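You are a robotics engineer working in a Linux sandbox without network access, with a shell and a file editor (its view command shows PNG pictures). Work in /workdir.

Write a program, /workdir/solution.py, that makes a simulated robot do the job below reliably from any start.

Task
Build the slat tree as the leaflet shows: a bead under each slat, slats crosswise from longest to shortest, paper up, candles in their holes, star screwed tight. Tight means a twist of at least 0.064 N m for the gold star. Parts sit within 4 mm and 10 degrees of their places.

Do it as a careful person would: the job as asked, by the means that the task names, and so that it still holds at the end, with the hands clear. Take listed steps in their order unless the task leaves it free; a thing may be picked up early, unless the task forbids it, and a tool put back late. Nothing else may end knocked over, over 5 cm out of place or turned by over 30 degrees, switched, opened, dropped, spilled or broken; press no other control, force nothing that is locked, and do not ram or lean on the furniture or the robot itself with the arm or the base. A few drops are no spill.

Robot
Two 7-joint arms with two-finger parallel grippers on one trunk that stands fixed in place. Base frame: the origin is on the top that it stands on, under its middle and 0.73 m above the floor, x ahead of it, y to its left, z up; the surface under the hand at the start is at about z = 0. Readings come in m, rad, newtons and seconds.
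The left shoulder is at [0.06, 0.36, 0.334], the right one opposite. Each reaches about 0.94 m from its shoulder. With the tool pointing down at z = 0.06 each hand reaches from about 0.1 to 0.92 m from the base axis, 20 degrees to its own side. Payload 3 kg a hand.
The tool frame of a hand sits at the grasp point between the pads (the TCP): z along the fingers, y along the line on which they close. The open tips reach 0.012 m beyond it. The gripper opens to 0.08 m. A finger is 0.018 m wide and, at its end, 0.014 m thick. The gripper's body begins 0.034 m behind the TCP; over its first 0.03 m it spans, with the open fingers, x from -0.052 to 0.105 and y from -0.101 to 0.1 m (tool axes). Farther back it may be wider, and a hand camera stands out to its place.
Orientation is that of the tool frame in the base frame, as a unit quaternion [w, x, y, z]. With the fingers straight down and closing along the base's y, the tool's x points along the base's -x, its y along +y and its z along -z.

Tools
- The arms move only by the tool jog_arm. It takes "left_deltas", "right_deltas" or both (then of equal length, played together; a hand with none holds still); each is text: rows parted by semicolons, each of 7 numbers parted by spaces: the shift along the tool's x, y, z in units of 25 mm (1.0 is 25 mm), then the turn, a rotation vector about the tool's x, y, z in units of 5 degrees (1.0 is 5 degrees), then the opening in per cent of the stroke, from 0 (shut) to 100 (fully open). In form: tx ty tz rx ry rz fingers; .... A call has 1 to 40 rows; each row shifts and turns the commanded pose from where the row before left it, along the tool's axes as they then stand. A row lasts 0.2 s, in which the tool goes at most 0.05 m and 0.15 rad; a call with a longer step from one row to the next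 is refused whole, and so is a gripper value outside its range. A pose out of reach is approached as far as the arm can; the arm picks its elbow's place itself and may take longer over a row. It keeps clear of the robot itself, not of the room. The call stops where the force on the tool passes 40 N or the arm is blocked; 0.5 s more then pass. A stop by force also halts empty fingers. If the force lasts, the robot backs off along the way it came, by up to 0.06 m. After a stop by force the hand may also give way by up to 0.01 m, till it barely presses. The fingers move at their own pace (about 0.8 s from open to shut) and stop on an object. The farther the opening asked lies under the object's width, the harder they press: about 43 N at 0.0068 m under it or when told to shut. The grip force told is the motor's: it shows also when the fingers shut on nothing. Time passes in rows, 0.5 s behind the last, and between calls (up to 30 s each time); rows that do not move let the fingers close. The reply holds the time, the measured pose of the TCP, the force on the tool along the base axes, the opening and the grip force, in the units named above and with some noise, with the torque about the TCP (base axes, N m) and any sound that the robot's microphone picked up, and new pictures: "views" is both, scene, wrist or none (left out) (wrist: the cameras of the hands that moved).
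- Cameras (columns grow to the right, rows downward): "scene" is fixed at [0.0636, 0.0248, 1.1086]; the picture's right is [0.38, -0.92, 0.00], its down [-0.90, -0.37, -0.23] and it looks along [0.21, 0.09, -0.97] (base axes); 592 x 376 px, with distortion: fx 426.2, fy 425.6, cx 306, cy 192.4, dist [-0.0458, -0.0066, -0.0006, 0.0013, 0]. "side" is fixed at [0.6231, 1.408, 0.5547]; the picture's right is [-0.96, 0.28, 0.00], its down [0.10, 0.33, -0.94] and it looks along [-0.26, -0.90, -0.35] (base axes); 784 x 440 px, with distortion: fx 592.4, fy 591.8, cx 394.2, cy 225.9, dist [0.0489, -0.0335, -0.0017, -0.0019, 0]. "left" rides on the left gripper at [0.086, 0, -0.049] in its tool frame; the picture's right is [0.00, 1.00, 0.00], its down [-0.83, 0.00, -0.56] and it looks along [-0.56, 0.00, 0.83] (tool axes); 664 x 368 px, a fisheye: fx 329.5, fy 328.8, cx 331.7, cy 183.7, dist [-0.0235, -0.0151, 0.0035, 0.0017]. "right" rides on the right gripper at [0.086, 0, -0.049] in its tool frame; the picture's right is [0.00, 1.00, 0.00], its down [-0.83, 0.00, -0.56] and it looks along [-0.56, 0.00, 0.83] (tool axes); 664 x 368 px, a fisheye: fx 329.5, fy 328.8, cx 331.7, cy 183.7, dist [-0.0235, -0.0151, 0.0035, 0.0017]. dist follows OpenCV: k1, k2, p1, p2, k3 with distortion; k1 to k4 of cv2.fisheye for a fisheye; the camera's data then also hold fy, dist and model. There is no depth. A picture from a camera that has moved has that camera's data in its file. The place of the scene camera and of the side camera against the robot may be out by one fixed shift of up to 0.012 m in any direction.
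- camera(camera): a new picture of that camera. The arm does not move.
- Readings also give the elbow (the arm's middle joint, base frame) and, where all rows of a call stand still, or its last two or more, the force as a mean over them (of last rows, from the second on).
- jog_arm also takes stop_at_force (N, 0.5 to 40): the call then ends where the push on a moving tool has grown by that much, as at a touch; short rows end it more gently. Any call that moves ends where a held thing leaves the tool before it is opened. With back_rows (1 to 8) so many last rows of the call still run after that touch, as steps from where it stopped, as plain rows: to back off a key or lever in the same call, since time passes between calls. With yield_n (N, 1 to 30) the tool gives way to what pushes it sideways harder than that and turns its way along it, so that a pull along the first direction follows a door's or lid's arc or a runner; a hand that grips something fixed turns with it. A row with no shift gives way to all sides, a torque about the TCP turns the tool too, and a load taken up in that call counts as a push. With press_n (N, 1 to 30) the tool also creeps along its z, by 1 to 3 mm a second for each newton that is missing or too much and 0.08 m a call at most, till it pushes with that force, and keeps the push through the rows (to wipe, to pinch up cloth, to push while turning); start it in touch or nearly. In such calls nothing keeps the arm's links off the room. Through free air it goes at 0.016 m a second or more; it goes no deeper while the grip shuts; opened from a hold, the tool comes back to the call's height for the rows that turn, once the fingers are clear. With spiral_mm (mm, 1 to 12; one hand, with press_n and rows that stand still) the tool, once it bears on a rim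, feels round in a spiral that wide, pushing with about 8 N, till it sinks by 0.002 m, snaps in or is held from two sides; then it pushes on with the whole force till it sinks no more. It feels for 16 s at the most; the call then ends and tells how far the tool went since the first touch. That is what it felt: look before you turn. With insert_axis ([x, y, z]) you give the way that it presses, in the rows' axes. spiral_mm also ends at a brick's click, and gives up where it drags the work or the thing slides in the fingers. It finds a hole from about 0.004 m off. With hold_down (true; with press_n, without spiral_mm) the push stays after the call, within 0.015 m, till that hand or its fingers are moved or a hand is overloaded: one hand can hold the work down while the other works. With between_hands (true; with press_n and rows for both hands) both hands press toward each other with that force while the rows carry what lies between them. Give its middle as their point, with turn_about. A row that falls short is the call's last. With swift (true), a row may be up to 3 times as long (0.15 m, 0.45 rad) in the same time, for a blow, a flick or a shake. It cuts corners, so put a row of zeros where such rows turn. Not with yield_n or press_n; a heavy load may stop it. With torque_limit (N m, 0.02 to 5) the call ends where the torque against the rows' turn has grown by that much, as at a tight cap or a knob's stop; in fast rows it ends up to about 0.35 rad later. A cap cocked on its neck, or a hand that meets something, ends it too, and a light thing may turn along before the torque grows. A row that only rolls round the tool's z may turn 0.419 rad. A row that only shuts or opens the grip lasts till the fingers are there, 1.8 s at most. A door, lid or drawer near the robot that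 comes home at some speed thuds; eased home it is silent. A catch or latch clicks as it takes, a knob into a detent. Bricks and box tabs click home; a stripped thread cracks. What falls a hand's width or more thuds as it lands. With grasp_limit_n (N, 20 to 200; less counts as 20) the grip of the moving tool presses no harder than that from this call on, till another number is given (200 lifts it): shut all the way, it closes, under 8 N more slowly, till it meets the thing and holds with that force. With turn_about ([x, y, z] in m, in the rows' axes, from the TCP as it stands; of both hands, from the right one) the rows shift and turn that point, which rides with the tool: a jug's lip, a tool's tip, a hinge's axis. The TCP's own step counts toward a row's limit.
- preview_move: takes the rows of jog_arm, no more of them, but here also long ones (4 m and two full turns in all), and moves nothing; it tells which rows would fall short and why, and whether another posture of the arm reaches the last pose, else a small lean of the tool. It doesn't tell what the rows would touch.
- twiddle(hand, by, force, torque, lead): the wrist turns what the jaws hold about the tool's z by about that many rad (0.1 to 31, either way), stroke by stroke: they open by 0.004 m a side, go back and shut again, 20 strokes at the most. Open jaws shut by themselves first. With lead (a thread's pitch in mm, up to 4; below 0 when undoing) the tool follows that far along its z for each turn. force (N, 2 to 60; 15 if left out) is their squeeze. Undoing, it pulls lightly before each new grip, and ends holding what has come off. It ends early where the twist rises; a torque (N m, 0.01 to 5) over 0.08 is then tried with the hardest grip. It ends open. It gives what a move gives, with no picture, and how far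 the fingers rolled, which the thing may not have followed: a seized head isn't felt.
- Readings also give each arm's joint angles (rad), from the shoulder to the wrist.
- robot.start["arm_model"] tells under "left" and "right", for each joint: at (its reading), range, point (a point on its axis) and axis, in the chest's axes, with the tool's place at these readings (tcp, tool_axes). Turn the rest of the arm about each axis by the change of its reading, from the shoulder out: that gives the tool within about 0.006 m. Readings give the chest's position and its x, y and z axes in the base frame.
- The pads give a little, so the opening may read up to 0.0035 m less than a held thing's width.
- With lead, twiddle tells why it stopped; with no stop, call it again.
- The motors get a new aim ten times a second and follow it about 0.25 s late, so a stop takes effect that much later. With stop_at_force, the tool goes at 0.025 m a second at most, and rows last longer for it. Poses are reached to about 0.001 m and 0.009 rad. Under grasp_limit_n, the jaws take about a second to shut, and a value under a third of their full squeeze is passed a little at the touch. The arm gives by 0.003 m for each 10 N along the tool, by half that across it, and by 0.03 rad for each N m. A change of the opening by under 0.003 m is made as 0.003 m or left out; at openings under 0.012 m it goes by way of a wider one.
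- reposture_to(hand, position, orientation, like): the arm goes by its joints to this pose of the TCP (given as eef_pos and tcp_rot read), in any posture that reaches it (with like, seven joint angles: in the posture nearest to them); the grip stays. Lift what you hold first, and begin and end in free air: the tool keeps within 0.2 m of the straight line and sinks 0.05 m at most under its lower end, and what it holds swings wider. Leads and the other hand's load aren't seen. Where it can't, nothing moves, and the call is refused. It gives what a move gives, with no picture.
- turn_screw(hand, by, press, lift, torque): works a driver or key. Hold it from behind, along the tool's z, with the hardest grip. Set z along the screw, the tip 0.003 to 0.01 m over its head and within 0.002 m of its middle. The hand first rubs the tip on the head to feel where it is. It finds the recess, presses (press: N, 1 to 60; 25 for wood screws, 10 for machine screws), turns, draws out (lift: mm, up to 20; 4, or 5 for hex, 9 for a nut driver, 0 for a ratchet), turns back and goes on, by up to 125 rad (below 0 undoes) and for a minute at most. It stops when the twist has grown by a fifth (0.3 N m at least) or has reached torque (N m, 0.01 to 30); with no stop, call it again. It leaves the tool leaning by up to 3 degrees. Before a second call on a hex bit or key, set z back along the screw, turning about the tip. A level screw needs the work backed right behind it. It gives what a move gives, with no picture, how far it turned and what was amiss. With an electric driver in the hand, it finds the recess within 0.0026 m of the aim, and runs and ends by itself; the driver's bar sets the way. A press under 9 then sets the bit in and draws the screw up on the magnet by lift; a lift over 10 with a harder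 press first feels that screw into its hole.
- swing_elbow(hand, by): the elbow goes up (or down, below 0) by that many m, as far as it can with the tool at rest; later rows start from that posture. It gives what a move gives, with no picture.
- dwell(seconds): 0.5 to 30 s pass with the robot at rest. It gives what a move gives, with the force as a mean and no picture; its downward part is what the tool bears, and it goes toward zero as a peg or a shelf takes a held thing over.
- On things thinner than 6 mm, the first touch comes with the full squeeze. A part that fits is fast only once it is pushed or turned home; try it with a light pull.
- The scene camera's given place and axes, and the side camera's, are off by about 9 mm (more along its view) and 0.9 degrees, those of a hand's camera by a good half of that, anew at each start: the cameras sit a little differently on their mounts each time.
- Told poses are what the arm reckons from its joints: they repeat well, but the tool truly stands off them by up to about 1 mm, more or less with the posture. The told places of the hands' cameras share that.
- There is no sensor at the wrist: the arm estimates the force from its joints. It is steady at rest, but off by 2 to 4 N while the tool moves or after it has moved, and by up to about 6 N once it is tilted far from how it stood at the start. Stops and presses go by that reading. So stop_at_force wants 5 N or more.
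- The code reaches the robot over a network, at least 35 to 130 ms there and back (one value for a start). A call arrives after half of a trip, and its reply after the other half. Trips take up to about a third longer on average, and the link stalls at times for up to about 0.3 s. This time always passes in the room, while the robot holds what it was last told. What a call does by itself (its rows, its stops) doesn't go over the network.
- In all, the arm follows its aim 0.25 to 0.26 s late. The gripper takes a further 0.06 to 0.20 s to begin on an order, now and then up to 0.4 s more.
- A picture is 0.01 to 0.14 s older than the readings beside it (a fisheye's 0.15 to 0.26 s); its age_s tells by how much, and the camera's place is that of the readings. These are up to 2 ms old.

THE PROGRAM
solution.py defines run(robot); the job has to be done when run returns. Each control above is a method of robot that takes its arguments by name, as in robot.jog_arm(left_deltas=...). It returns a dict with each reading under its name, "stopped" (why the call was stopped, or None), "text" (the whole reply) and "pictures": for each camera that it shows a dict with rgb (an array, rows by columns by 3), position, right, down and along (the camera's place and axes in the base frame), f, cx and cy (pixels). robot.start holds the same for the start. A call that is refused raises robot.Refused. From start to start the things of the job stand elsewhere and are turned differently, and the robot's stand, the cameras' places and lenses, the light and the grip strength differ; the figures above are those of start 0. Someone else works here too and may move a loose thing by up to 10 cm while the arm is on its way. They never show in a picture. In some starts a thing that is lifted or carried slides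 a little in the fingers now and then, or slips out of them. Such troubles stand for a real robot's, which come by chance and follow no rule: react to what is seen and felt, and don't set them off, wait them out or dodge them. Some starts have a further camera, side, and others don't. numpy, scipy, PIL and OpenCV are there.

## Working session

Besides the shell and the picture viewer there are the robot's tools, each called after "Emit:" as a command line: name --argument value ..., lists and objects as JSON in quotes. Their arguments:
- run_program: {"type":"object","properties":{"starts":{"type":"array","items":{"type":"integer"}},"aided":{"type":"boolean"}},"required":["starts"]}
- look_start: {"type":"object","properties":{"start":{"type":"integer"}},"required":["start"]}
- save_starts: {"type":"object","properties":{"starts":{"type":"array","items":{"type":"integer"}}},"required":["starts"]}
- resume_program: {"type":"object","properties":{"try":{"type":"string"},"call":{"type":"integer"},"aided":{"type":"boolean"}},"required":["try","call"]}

Start 0 reads:
clock: 0.0
left_eef_pos: [0.5965, 0.3581, 0.3186]
left_tcp_rot: [0.0, 0.0, 1.0, 0.0]
left_force: [0.0, 0.0, 0.0]
left_wrist_torque: [0.0, 0.0, 0.0]
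left_finger_gap: 0.0801
left_gripper_force: 0.0
left_joint angles: [0.01, -0.019, -0.007, 2.128, 0.0, 1.031, 0.003]
left_elbow: [0.1361, 0.36, 0.6521]
right_eef_pos: [0.6411, -0.2146, 0.3467]
right_tcp_rot: [0.0, 0.0, 1.0, 0.0]
right_force: [0.0, 0.0, 0.0]
right_wrist_torque: [0.0, 0.0, 0.0]
right_finger_gap: 0.0801
right_gripper_force: 0.1
right_joint angles: [0.164, 0.145, 0.086, 1.847, -0.014, 1.152, 0.255]
right_elbow: [0.1842, -0.332, 0.6351]
chest position: [0.0, 0.0, 0.3339]
chest axes: [[1.0, 0.0, 0.0], [0.0, 1.0, 0.0], [0.0, 0.0, 1.0]]
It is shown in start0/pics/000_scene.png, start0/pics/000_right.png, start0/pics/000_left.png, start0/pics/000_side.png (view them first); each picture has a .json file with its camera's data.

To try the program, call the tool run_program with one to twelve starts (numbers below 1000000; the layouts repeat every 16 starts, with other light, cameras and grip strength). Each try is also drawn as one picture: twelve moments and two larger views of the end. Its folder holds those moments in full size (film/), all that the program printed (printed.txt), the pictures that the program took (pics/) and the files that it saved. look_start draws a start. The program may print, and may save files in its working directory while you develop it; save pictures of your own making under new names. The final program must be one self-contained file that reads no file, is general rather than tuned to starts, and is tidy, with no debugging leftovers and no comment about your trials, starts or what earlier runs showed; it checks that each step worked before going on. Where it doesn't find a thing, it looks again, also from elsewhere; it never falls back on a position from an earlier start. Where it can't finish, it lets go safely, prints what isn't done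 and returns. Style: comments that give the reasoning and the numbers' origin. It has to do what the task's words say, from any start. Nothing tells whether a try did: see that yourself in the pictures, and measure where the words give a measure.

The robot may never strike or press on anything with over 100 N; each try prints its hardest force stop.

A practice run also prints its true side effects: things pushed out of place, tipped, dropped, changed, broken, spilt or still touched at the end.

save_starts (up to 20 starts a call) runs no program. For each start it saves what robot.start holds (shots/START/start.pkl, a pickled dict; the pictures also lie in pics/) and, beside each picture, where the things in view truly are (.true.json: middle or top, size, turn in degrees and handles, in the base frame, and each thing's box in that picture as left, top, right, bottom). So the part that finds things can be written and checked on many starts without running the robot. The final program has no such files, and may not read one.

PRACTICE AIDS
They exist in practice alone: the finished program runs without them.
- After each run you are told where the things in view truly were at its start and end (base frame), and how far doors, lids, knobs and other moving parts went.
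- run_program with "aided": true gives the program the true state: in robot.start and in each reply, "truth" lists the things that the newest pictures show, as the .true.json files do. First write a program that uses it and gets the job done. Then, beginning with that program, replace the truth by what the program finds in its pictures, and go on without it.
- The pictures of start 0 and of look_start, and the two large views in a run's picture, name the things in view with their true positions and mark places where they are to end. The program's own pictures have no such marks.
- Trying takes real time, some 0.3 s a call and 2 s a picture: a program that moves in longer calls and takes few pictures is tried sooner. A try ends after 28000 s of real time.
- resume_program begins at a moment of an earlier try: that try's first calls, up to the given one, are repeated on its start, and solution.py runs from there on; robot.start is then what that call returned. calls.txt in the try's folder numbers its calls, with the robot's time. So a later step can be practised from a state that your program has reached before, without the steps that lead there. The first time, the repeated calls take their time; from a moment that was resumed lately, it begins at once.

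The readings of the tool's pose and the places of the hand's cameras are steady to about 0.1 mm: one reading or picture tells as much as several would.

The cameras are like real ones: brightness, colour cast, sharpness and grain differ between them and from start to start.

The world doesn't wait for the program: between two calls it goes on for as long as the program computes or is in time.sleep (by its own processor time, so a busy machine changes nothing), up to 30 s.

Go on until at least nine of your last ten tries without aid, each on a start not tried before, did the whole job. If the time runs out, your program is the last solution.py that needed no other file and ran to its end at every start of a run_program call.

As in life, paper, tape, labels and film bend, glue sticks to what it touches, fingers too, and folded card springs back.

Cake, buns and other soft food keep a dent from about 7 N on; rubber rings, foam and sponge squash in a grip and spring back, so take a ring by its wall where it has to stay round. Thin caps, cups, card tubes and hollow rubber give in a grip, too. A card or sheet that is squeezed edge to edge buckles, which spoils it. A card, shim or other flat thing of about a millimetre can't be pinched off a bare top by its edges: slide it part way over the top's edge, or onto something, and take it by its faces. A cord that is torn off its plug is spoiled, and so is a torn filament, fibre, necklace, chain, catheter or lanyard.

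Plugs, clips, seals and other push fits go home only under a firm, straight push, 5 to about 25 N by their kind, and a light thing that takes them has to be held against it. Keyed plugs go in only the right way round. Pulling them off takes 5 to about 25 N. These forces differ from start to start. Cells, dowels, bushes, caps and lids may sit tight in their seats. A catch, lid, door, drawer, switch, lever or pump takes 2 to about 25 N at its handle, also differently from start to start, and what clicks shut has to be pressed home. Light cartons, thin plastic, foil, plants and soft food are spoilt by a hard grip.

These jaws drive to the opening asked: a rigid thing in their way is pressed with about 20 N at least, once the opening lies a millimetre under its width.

```bash
cd /workdir; ls -laR . | head -50; cat start0/pics/*.json; nproc; free -g; python3 -c "import cv2, numpy, scipy; print(cv2.__version__, numpy.__version__, scipy.__version__)"
```

```text
.:
total 16
drwxr-xr-x  4 agent agent 4096 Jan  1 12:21 .
drwxr-xr-x 22 root  root  4096 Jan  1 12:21 ..
drwxr-xr-x  2 agent agent 4096 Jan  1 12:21 pics
drwxr-xr-x  3 agent agent 4096 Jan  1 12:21 start0

./pics:
total 8
drwxr-xr-x 2 agent agent 4096 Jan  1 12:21 .
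drwxr-xr-x 4 agent agent 4096 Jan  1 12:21 ..

./start0:
total 12
drwxr-xr-x 3 agent agent 4096 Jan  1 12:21 .
drwxr-xr-x 4 agent agent 4096 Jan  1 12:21 ..
drwxr-xr-x 2 agent agent 4096 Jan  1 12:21 pics

./start0/pics:
total 1464
drwxr-xr-x 2 agent agent   4096 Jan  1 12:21 .
drwxr-xr-x 3 agent agent   4096 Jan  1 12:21 ..
-rw-r--r-- 1 agent agent    271 Jan  1  1970 000_left.json
-rw-r--r-- 1 agent agent 377960 Jan  1  1970 000_left.png
-rw-r--r-- 1 agent agent    274 Jan  1  1970 000_right.json
-rw-r--r-- 1 agent agent 287489 Jan  1  1970 000_right.png
-rw-r--r-- 1 agent agent    278 Jan  1  1970 000_scene.json
-rw-r--r-- 1 agent agent 318710 Jan  1  1970 000_scene.png
-rw-r--r-- 1 agent agent    277 Jan  1  1970 000_side.json
-rw-r--r-- 1 agent agent 480962 Jan  1  1970 000_side.png
{"position": [0.5111, 0.3577, 0.3672], "right": [0.002, 1.0, 0.001], "down": [0.8268, -0.0023, 0.5625], "along": [0.5625, -0.0002, -0.8268], "f": 329.5, "cx": 331.7, "cy": 183.7, "fy": 328.8, "dist": [-0.0235, -0.0151, 0.0035, 0.0017], "model": "fisheye", "age_s": 0.226}{"position": [0.5554, -0.2158, 0.3962], "right": [0.0012, 1.0, 0.0006], "down": [0.8273, -0.0014, 0.5618], "along": [0.5618, -0.0003, -0.8272], "f": 329.5, "cx": 331.7, "cy": 183.7, "fy": 328.8, "dist": [-0.0235, -0.0151, 0.0035, 0.0017], "model": "fisheye", "age_s": 0.175}{"position": [0.0636, 0.0248, 1.1086], "right": [0.3806, -0.9247, 0.0], "down": [-0.8999, -0.3704, -0.2302], "along": [0.2129, 0.0876, -0.9731], "f": 426.2, "cx": 306.0, "cy": 192.4, "fy": 425.6, "dist": [-0.0458, -0.0066, -0.0006, 0.0013, 0], "model": "radial", "age_s": 0.026}{"position": [0.6231, 1.408, 0.5547], "right": [-0.9602, 0.2794, 0.0], "down": [0.0968, 0.3325, -0.9381], "along": [-0.2621, -0.9008, -0.3463], "f": 592.4, "cx": 394.2, "cy": 225.9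, "fy": 591.8, "dist": [0.0489, -0.0335, -0.0017, -0.0019, 0], "model": "radial", "age_s": 0.023}2
               total        used        free      shared  buff/cache   available
Mem:               3           0           3           0           0           3
Swap:              0           0           0
4.12.0 2.3.5 1.16.1
```

View /workdir/start0/pics/000_scene.png

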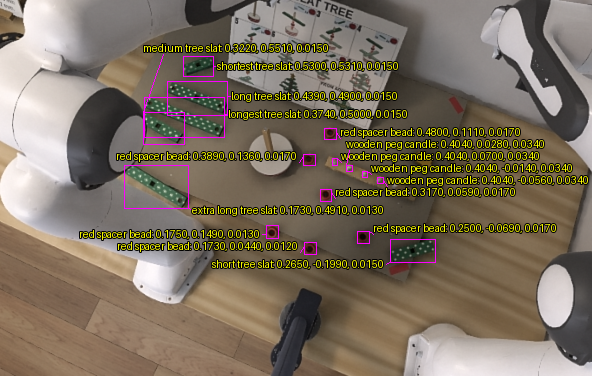

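View /workdir/start0/pics/000_right.png

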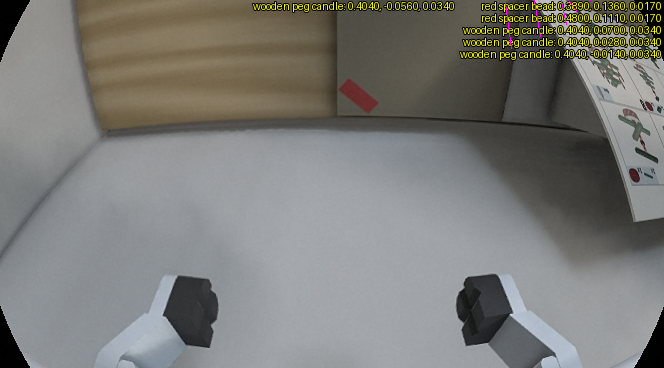

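View /workdir/start0/pics/000_left.png

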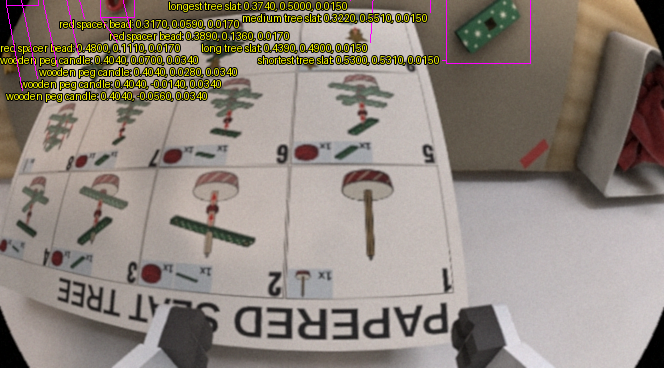

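View /workdir/start0/pics/000_side.png

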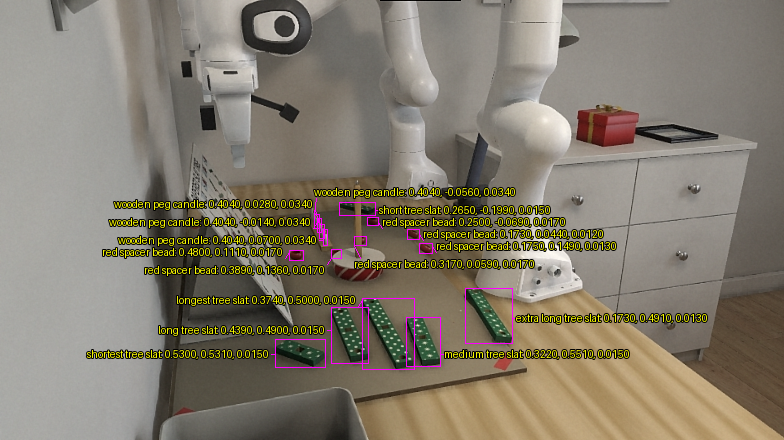

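Emit:
save_starts --starts '[0,1,2,3,4,5,6,7,8,9,10,11,12,13,14,15]'

```text
shots/0: start.pkl, pics/000_scene.true.json, pics/000_right.true.json, pics/000_left.true.json, pics/000_side.true.json
shots/1: start.pkl, pics/000_scene.true.json, pics/000_right.true.json, pics/000_left.true.json, pics/000_side.true.json
shots/2: start.pkl, pics/000_scene.true.json, pics/000_right.true.json, pics/000_left.true.json, pics/000_side.true.json
shots/3: start.pkl, pics/000_scene.true.json, pics/000_right.true.json, pics/000_left.true.json, pics/000_side.true.json
shots/4: start.pkl, pics/000_scene.true.json, pics/000_right.true.json, pics/000_left.true.json, pics/000_side.true.json
shots/5: start.pkl, pics/000_scene.true.json, pics/000_right.true.json, pics/000_left.true.json, pics/000_side.true.json
shots/6: start.pkl, pics/000_scene.true.json, pics/000_right.true.json, pics/000_left.true.json, pics/000_side.true.json
shots/7: start.pkl, pics/000_scene.true.json, pics/000_right.true.json, pics/000_left.true.json, pics/000_side.true.json
shots/8: start.pkl, pics/000_scene.true.json, pics/000_right.true.json, pics/000_left.true.json, pics/000_side.true.json
shots/9: start.pkl, pics/000_scene.true.json, pics/000_right.true.json, pics/000_left.true.json, pics/000_side.true.json
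shots/10: start.pkl, pics/000_scene.true.json, pics/000_right.true.json, pics/000_left.true.json, pics/000_side.true.json
shots/11: start.pkl, pics/000_scene.true.json, pics/000_right.true.json, pics/000_left.true.json, pics/000_side.true.json
shots/12: start.pkl, pics/000_scene.true.json, pics/000_right.true.json, pics/000_left.true.json, pics/000_side.true.json
shots/13: start.pkl, pics/000_scene.true.json, pics/000_right.true.json, pics/000_left.true.json, pics/000_side.true.json
shots/14: start.pkl, pics/000_scene.true.json, pics/000_right.true.json, pics/000_left.true.json, pics/000_side.true.json
shots/15: start.pkl, pics/000_scene.true.json, pics/000_right.true.json, pics/000_left.true.json, pics/000_side.true.json
```

```bash
cd /workdir; ls shots/0 shots/0/pics; cat shots/0/pics/000_scene.true.json; echo; cat shots/0/pics/000_side.true.json; echo; python3 -c "
import pickle
d=pickle.load(open('shots/0/start.pkl','rb'))
for k,v in d.items():
    if k=='pictures':
        for c,p in v.items(): print(c,{a:(b if a!='rgb' else b.shape) for a,b in p.items()})
    else: print(k,':',v)
"
```

```text
shots/0:
pics
start.pkl

shots/0/pics:
000_left.json
000_left.png
000_left.true.json
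000_right.json
000_right.png
000_right.true.json
000_scene.json
000_scene.png
000_scene.true.json
000_side.json
000_side.png
000_side.true.json
{"time_s": 0.0, "things": [{"name": "red spacer bead", "centre": [0.317, 0.059, 0.017], "size": [0.03, 0.03, 0.015], "yaw": -56.0, "tilt": 0, "foot_top_z": [0.009, 0.024], "box": [320, 189, 331, 201]}, {"name": "longest tree slat", "centre": [0.374, 0.5, 0.015], "size": [0.23, 0.03, 0.012], "yaw": -90.0, "tilt": 0, "foot_top_z": [0.009, 0.021], "box": [144, 97, 224, 137]}, {"name": "red spacer bead", "centre": [0.173, 0.044, 0.012], "size": [0.03, 0.03, 0.015], "yaw": 54.0, "tilt": 25, "foot_top_z": [-0.004, 0.028], "box": [304, 242, 316, 254]}, {"name": "extra long tree slat", "centre": [0.173, 0.491, 0.013], "size": [0.2, 0.03, 0.012], "yaw": 82.0, "tilt": 13, "foot_top_z": [0.0, 0.025], "box": [124, 165, 188, 208]}, {"name": "red spacer bead", "centre": [0.389, 0.136, 0.017], "size": [0.03, 0.03, 0.015], "yaw": 84.0, "tilt": 0, "foot_top_z": [0.009, 0.024], "box": [303, 154, 315, 165]}, {"name": "long tree slat", "centre": [0.439, 0.49, 0.015], "size": [0.17, 0.03, 0.012], "yaw": -90.0, "tilt": 0, "foot_top_z": [0.009, 0.021], "box": [167, 81, 227, 115]}, {"name": "red spacer bead", "centre": [0.175, 0.149, 0.013], "size": [0.03, 0.03, 0.015], "yaw": -88.0, "tilt": 29, "foot_top_z": [-0.001, 0.027], "box": [266, 225, 278, 238]}, {"name": "medium tree slat", "centre": [0.322, 0.551, 0.015], "size": [0.14, 0.03, 0.012], "yaw": -97.0, "tilt": 0, "foot_top_z": [0.009, 0.021], "box": [143, 112, 184, 144]}, {"name": "red spacer bead", "centre": [0.25, -0.069, 0.017], "size": [0.03, 0.03, 0.015], "yaw": -70.0, "tilt": 0, "foot_top_z": [0.009, 0.024], "box": [357, 231, 369, 243]}, {"name": "short tree slat", "centre": [0.265, -0.199,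 0.015], "size": [0.11, 0.03, 0.012], "yaw": 127.0, "tilt": 0, "foot_top_z": [0.009, 0.021], "box": [390, 239, 435, 262]}, {"name": "red spacer bead", "centre": [0.48, 0.111, 0.017], "size": [0.03, 0.03, 0.015], "yaw": -25.0, "tilt": 0, "foot_top_z": [0.009, 0.024], "box": [324, 128, 336, 139]}, {"name": "shortest tree slat", "centre": [0.53, 0.531, 0.015], "size": [0.08, 0.03, 0.012], "yaw": 132.0, "tilt": 0, "foot_top_z": [0.009, 0.021], "box": [183, 56, 213, 76]}, {"name": "wooden peg candle", "centre": [0.404, 0.07, 0.034], "size": [0.011, 0.011, 0.049], "yaw": -90.0, "tilt": 0, "foot_top_z": [0.009, 0.058], "box": [332, 158, 337, 165]}, {"name": "wooden peg candle", "centre": [0.404, 0.028, 0.034], "size": [0.011, 0.011, 0.049], "yaw": -90.0, "tilt": 0, "foot_top_z": [0.009, 0.058], "box": [346, 165, 352, 171]}, {"name": "wooden peg candle", "centre": [0.404, -0.014, 0.034], "size": [0.011, 0.011, 0.049], "yaw": -90.0, "tilt": 0, "foot_top_z": [0.009, 0.058], "box": [362, 171, 367, 177]}, {"name": "wooden peg candle", "centre": [0.404, -0.056, 0.034], "size": [0.011, 0.011, 0.049], "yaw": -90.0, "tilt": 0, "foot_top_z": [0.009, 0.058], "box": [377, 177, 383, 183]}]}
{"time_s": 0.0, "things": [{"name": "red spacer bead", "centre": [0.317, 0.059, 0.017], "size": [0.03, 0.03, 0.015], "yaw": -56.0, "tilt": 0, "foot_top_z": [0.009, 0.024], "box": [354, 236, 366, 245]}, {"name": "longest tree slat", "centre": [0.374, 0.5, 0.015], "size": [0.23, 0.03, 0.012], "yaw": -90.0, "tilt": 0, "foot_top_z": [0.009, 0.021], "box": [362, 298, 414, 369]}, {"name": "red spacer bead", "centre": [0.173, 0.044, 0.012], "size": [0.03, 0.03, 0.015], "yaw": 54.0, "tilt": 25, "foot_top_z": [-0.004, 0.028], "box": [407, 229, 419, 239]}, {"name": "extra long tree slat", "centre": [0.173, 0.491,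 0.013], "size": [0.2, 0.03, 0.012], "yaw": 82.0, "tilt": 13, "foot_top_z": [0.0, 0.025], "box": [465, 288, 512, 343]}, {"name": "red spacer bead", "centre": [0.389, 0.136, 0.017], "size": [0.03, 0.03, 0.015], "yaw": 84.0, "tilt": 0, "foot_top_z": [0.009, 0.024], "box": [331, 249, 341, 258]}, {"name": "long tree slat", "centre": [0.439, 0.49, 0.015], "size": [0.17, 0.03, 0.012], "yaw": -90.0, "tilt": 0, "foot_top_z": [0.009, 0.021], "box": [331, 307, 368, 363]}, {"name": "red spacer bead", "centre": [0.175, 0.149, 0.013], "size": [0.03, 0.03, 0.015], "yaw": -88.0, "tilt": 29, "foot_top_z": [-0.001, 0.027], "box": [419, 243, 432, 253]}, {"name": "medium tree slat", "centre": [0.322, 0.551, 0.015], "size": [0.14, 0.03, 0.012], "yaw": -97.0, "tilt": 0, "foot_top_z": [0.009, 0.021], "box": [406, 317, 440, 366]}, {"name": "red spacer bead", "centre": [0.25, -0.069, 0.017], "size": [0.03, 0.03, 0.015], "yaw": -70.0, "tilt": 0, "foot_top_z": [0.009, 0.024], "box": [367, 217, 378, 225]}, {"name": "short tree slat", "centre": [0.265, -0.199, 0.015], "size": [0.11, 0.03, 0.012], "yaw": 127.0, "tilt": 0, "foot_top_z": [0.009, 0.021], "box": [339, 202, 375, 215]}, {"name": "red spacer bead", "centre": [0.48, 0.111, 0.017], "size": [0.03, 0.03, 0.015], "yaw": -25.0, "tilt": 0, "foot_top_z": [0.009, 0.024], "box": [289, 250, 303, 260]}, {"name": "shortest tree slat", "centre": [0.53, 0.531, 0.015], "size": [0.08, 0.03, 0.012], "yaw": 132.0, "tilt": 0, "foot_top_z": [0.009, 0.021], "box": [275, 339, 325, 367]}, {"name": "wooden peg candle", "centre": [0.404, 0.07, 0.034], "size": [0.011, 0.011, 0.049], "yaw": -90.0, "tilt": 0, "foot_top_z": [0.009, 0.058], "box": [323, 229, 327, 245]}, {"name": "wooden peg candle", "centre": [0.404, 0.028, 0.034], "size": [0.011, 0.011, 0.049], "yaw":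 -90.0, "tilt": 0, "foot_top_z": [0.009, 0.058], "box": [319, 224, 324, 238]}, {"name": "wooden peg candle", "centre": [0.404, -0.014, 0.034], "size": [0.011, 0.011, 0.049], "yaw": -90.0, "tilt": 0, "foot_top_z": [0.009, 0.058], "box": [317, 218, 321, 232]}, {"name": "wooden peg candle", "centre": [0.404, -0.056, 0.034], "size": [0.011, 0.011, 0.049], "yaw": -90.0, "tilt": 0, "foot_top_z": [0.009, 0.058], "box": [314, 214, 319, 228]}]}
stopped : None
text : clock: 0.0
left_eef_pos: [0.5965, 0.3581, 0.3186]
left_tcp_rot: [0.0, 0.0, 1.0, 0.0]
left_force: [0.0, 0.0, 0.0]
left_wrist_torque: [0.0, 0.0, 0.0]
left_finger_gap: 0.0801
left_gripper_force: 0.0
left_joint angles: [0.01, -0.019, -0.007, 2.128, 0.0, 1.031, 0.003]
left_elbow: [0.1361, 0.36, 0.6521]
right_eef_pos: [0.6411, -0.2146, 0.3467]
right_tcp_rot: [0.0, 0.0, 1.0, 0.0]
right_force: [0.0, 0.0, 0.0]
right_wrist_torque: [0.0, 0.0, 0.0]
right_finger_gap: 0.0801
right_gripper_force: 0.1
right_joint angles: [0.164, 0.145, 0.086, 1.847, -0.014, 1.152, 0.255]
right_elbow: [0.1842, -0.332, 0.6351]
chest position: [0.0, 0.0, 0.3339]
chest axes: [[1.0, 0.0, 0.0], [0.0, 1.0, 0.0], [0.0, 0.0, 1.0]]
clock : 0.0
left_eef_pos : [0.5965, 0.3581, 0.3186]
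left_tcp_rot : [0.0, 0.0, 1.0, 0.0]
left_force : [0.0, 0.0, 0.0]
left_wrist_torque : [0.0, 0.0, 0.0]
left_finger_gap : 0.0801
left_gripper_force : 0.0
left_joint angles : [0.01, -0.019, -0.007, 2.128, 0.0, 1.031, 0.003]
left_elbow : [0.1361, 0.36, 0.6521]
right_eef_pos : [0.6411, -0.2146, 0.3467]
right_tcp_rot : [0.0, 0.0, 1.0, 0.0]
right_force : [0.0, 0.0, 0.0]
right_wrist_torque : [0.0, 0.0, 0.0]
right_finger_gap : 0.0801
right_gripper_force : 0.1
right_joint angles : [0.164, 0.145, 0.086, 1.847, -0.014, 1.152, 0.255]
right_elbow : [0.1842, -0.332, 0.6351]
chest position : [0.0, 0.0, 0.3339]
chest axes : [[1.0, 0.0, 0.0], [0.0, 1.0, 0.0], [0.0, 0.0, 1.0]]
scene {'position': array([0.0636, 0.0248, 1.1086]), 'right': array([ 0.3806, -0.9247,  0.    ]), 'down': array([-0.8999, -0.3704, -0.2302]), 'along': array([ 0.2129,  0.0876, -0.9731]), 'f': 426.2, 'cx': 306.0, 'cy': 192.4, 'fy': 425.6, 'dist': array([-0.0458, -0.0066, -0.0006,  0.0013,  0.    ]), 'model': 'radial', 'age_s': 0.026, 'rgb': (376, 592, 3)}
right {'position': array([ 0.5554, -0.2158,  0.3962]), 'right': array([1.2e-03, 1.0e+00, 6.0e-04]), 'down': array([ 0.8273, -0.0014,  0.5618]), 'along': array([ 5.618e-01, -3.000e-04, -8.272e-01]), 'f': 329.5, 'cx': 331.7, 'cy': 183.7, 'fy': 328.8, 'dist': array([-0.0235, -0.0151,  0.0035,  0.0017]), 'model': 'fisheye', 'age_s': 0.175, 'rgb': (368, 664, 3)}
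left {'position': array([0.5111, 0.3577, 0.3672]), 'right': array([0.002, 1.   , 0.001]), 'down': array([ 0.8268, -0.0023,  0.5625]), 'along': array([ 5.625e-01, -2.000e-04, -8.268e-01]), 'f': 329.5, 'cx': 331.7, 'cy': 183.7, 'fy': 328.8, 'dist': array([-0.0235, -0.0151,  0.0035,  0.0017]), 'model': 'fisheye', 'age_s': 0.226, 'rgb': (368, 664, 3)}
side {'position': array([0.6231, 1.408 , 0.5547]), 'right': array([-0.9602,  0.2794,  0.    ]), 'down': array([ 0.0968,  0.3325, -0.9381]), 'along': array([-0.2621, -0.9008, -0.3463]), 'f': 592.4, 'cx': 394.2, 'cy': 225.9, 'fy': 591.8, 'dist': array([ 0.0489, -0.0335, -0.0017, -0.0019,  0.    ]), 'model': 'radial', 'age_s': 0.023, 'rgb': (440, 784, 3)}
arm_model : {'left': {'at': [0.011, -0.0192, -0.00698, 2.12825, -0.00035, 1.03201, 0.00349], 'range': [[-2.86234, 2.86234], [-1.72788, 1.72788], [-2.86234, 2.86234], [0.10472, 3.03687], [-2.86234, 2.86234], [-0.57596, 3.12414], [-3.64774, 2.07694]], 'point': [[0.06, 0.36, 0.0], [0.06, 0.36, 0.0], [0.054, 0.3601, 0.316], [0.1364, 0.3597, 0.3176], [0.5084, 0.3583, 0.1915], [0.5084, 0.3583, 0.1915], [0.5965, 0.3579, 0.0846]], 'axis': [[0.0, 0.0, -1.0], [0.0109, 0.9999, 0.0], [0.0191, -0.0002, -0.9998], [0.0039, 1.0, -0.0001], [-0.8586, 0.0034, 0.5127], [0.004, 1.0, 0.0001], [-0.0004, -0.0001, 1.0]], 'slides': [False, False, False, False, False, False, False], 'tcp': [0.5965, 0.358, -0.0154], 'tool_axes': [[-1.0, 0.0006, -0.0004], [0.0006, 1.0, 0.0001], [0.0004, 0.0001, -1.0]]}, 'right': {'at': [0.16406, 0.14434, 0.0857, 1.84656, -0.01326, 1.15192, 0.25395], 'range': [[-2.86234, 2.86234], [-1.72788, 1.72788], [-2.86234, 2.86234], [0.10472, 3.03687], [-2.86234, 2.86234], [-0.57596, 3.12414], [-3.64774, 2.07694]], 'point': [[0.06, -0.36, 0.0], [0.06, -0.36, 0.0], [0.1048, -0.3526, 0.3127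], [0.1839, -0.3323, 0.3009], [0.5562, -0.2367, 0.2198], [0.5562, -0.2367, 0.2198], [0.6413, -0.2146, 0.1128]], 'axis': [[0.0, 0.0, 1.0], [-0.1633, 0.9866, 0.0], [0.1419, 0.0235, 0.9896], [-0.2462, 0.9691, 0.0123], [0.8839, 0.2298, -0.4074], [-0.2515, 0.9679, 0.0001], [-0.0007, 0.0, -1.0]], 'slides': [False, False, False, False, False, False, False], 'tcp': [0.6412, -0.2146, 0.0128], 'tool_axes': [[-1.0, -0.0003, 0.0007], [-0.0003, 1.0, 0.0], [-0.0007, 0.0, -1.0]]}}
```

```bash
cd /workdir; mkdir -p tmp; cat > tmp/mont.py <<'E'
import pickle,cv2,numpy as np
for g in range(4):
    ims=[]
    for s in range(g*4,g*4+4):
        d=pickle.load(open(f'shots/{s}/start.pkl','rb'))
        im=d['pictures']['scene']['rgb'][:,:,::-1]
        print(s,list(d['pictures']),im.shape,d['pictures']['scene']['position'],d['pictures']['scene']['f'],d['pictures']['left']['rgb'].shape,d['pictures']['left']['f'],d['left_eef_pos'],d['right_eef_pos'], d['chest position'])
        im=cv2.resize(im,(960,610),interpolation=cv2.INTER_CUBIC)
        cv2.putText(im,str(s),(10,30),0,1,(0,255,255),2)
        ims.append(im)
    cv2.imwrite(f'tmp/m{g}.png',np.vstack([np.hstack(ims[:2]),np.hstack(ims[2:])]))
E
python3 tmp/mont.py
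```

```text
0 ['scene', 'right', 'left', 'side'] (376, 592, 3) [0.0636 0.0248 1.1086] 426.2 (368, 664, 3) 329.5 [0.5965, 0.3581, 0.3186] [0.6411, -0.2146, 0.3467] [0.0, 0.0, 0.3339]
1 ['scene', 'right', 'left', 'side'] (376, 592, 3) [ 0.0754 -0.0638  1.0389] 356.5 (368, 664, 3) 329.5 [0.6288, 0.2826, 0.3435] [0.5437, -0.1191, 0.3423] [-0.0001, -0.0, 0.3339]
2 ['scene', 'right', 'left', 'side'] (376, 592, 3) [ 0.0746 -0.0709  1.0746] 439.0 (368, 664, 3) 329.5 [0.5026, 0.2314, 0.3248] [0.5035, -0.1919, 0.2942] [0.0001, -0.0001, 0.334]
3 ['scene', 'right', 'left', 'side'] (376, 592, 3) [-0.0875 -0.0071  0.8699] 272.8 (368, 664, 3) 329.5 [0.606, -0.0339, 0.3617] [0.405, -0.4962, 0.3753] [0.0001, 0.0002, 0.334]
4 ['scene', 'right', 'left', 'side'] (376, 592, 3) [0.3424 0.2401 1.4896] 449.9 (368, 664, 3) 329.5 [0.4896, 0.2785, 0.3556] [0.5358, -0.2501, 0.2995] [-0.0001, 0.0001, 0.3341]
5 ['scene', 'right', 'left', 'side'] (376, 592, 3) [0.4235 0.1155 1.0925] 392.8 (368, 664, 3) 329.5 [0.5538, 0.1699, 0.3672] [0.5588, -0.2118, 0.2899] [-0.0001, 0.0, 0.3338]
6 ['scene', 'right', 'left', 'side'] (376, 592, 3) [0.0329 0.1253 1.0958] 449.2 (368, 664, 3) 329.5 [0.5262, 0.4182, 0.3046] [0.5513, -0.0965, 0.3229] [-0.0001, -0.0001, 0.3341]
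7 ['scene', 'right', 'left', 'side'] (376, 592, 3) [ 0.1052 -0.007   1.0208] 416.5 (368, 664, 3) 329.5 [0.4995, 0.4492, 0.3315] [0.5837, -0.0877, 0.2661] [0.0, 0.0001, 0.334]
8 ['scene', 'right', 'left', 'side'] (376, 592, 3) [0.036  0.1436 1.0871] 504.5 (368, 664, 3) 329.5 [0.5068, 0.4406, 0.3119] [0.4855, -0.0064, 0.2885] [0.0, -0.0, 0.334]
9 ['scene', 'right', 'left', 'side'] (376, 592, 3) [0.0577 0.016  1.0607] 439.4 (368, 664, 3) 329.5 [0.4361, 0.5104, 0.3677] [0.6351, 0.0642, 0.2989] [0.0, 0.0, 0.3341]
10 ['scene', 'right', 'left', 'side'] (376, 592, 3) [-0.0465 -0.0526  1.1669] 423.9 (368, 664, 3) 329.5 [0.5418, 0.1398, 0.2791] [0.5916, -0.3013, 0.356] [-0.0, -0.0001, 0.3339]
11 ['scene', 'right', 'left', 'side'] (376, 592, 3) [0.3765 0.3118 1.1232] 364.2 (368, 664, 3) 329.5 [0.5878, 0.3713, 0.354] [0.615, -0.1855, 0.3206] [0.0, 0.0001, 0.3341]
12 ['scene', 'right', 'left', 'side'] (376, 592, 3) [ 0.0759 -0.0103  1.0891] 427.4 (368, 664, 3) 329.5 [0.6149, 0.1255, 0.3111] [0.5011, -0.2834, 0.2819] [0.0001, -0.0, 0.334]
13 ['scene', 'right', 'left', 'side'] (376, 592, 3) [ 0.0887 -0.1127  1.0754] 430.6 (368, 664, 3) 329.5 [0.5635, 0.2883, 0.2959] [0.5693, -0.3003, 0.298] [-0.0002, 0.0001, 0.3342]
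14 ['scene', 'right', 'left', 'side'] (376, 592, 3) [ 0.0243 -0.0334  1.1374] 451.5 (368, 664, 3) 329.5 [0.6024, 0.134, 0.3446] [0.5652, -0.336, 0.3667] [-0.0001, 0.0, 0.3342]
15 ['scene', 'right', 'left', 'side'] (376, 592, 3) [0.0299 0.1214 1.0518] 481.3 (368, 664, 3) 329.5 [0.5256, 0.197, 0.3487] [0.5715, -0.3027, 0.3526] [-0.0, 0.0001, 0.334]
```

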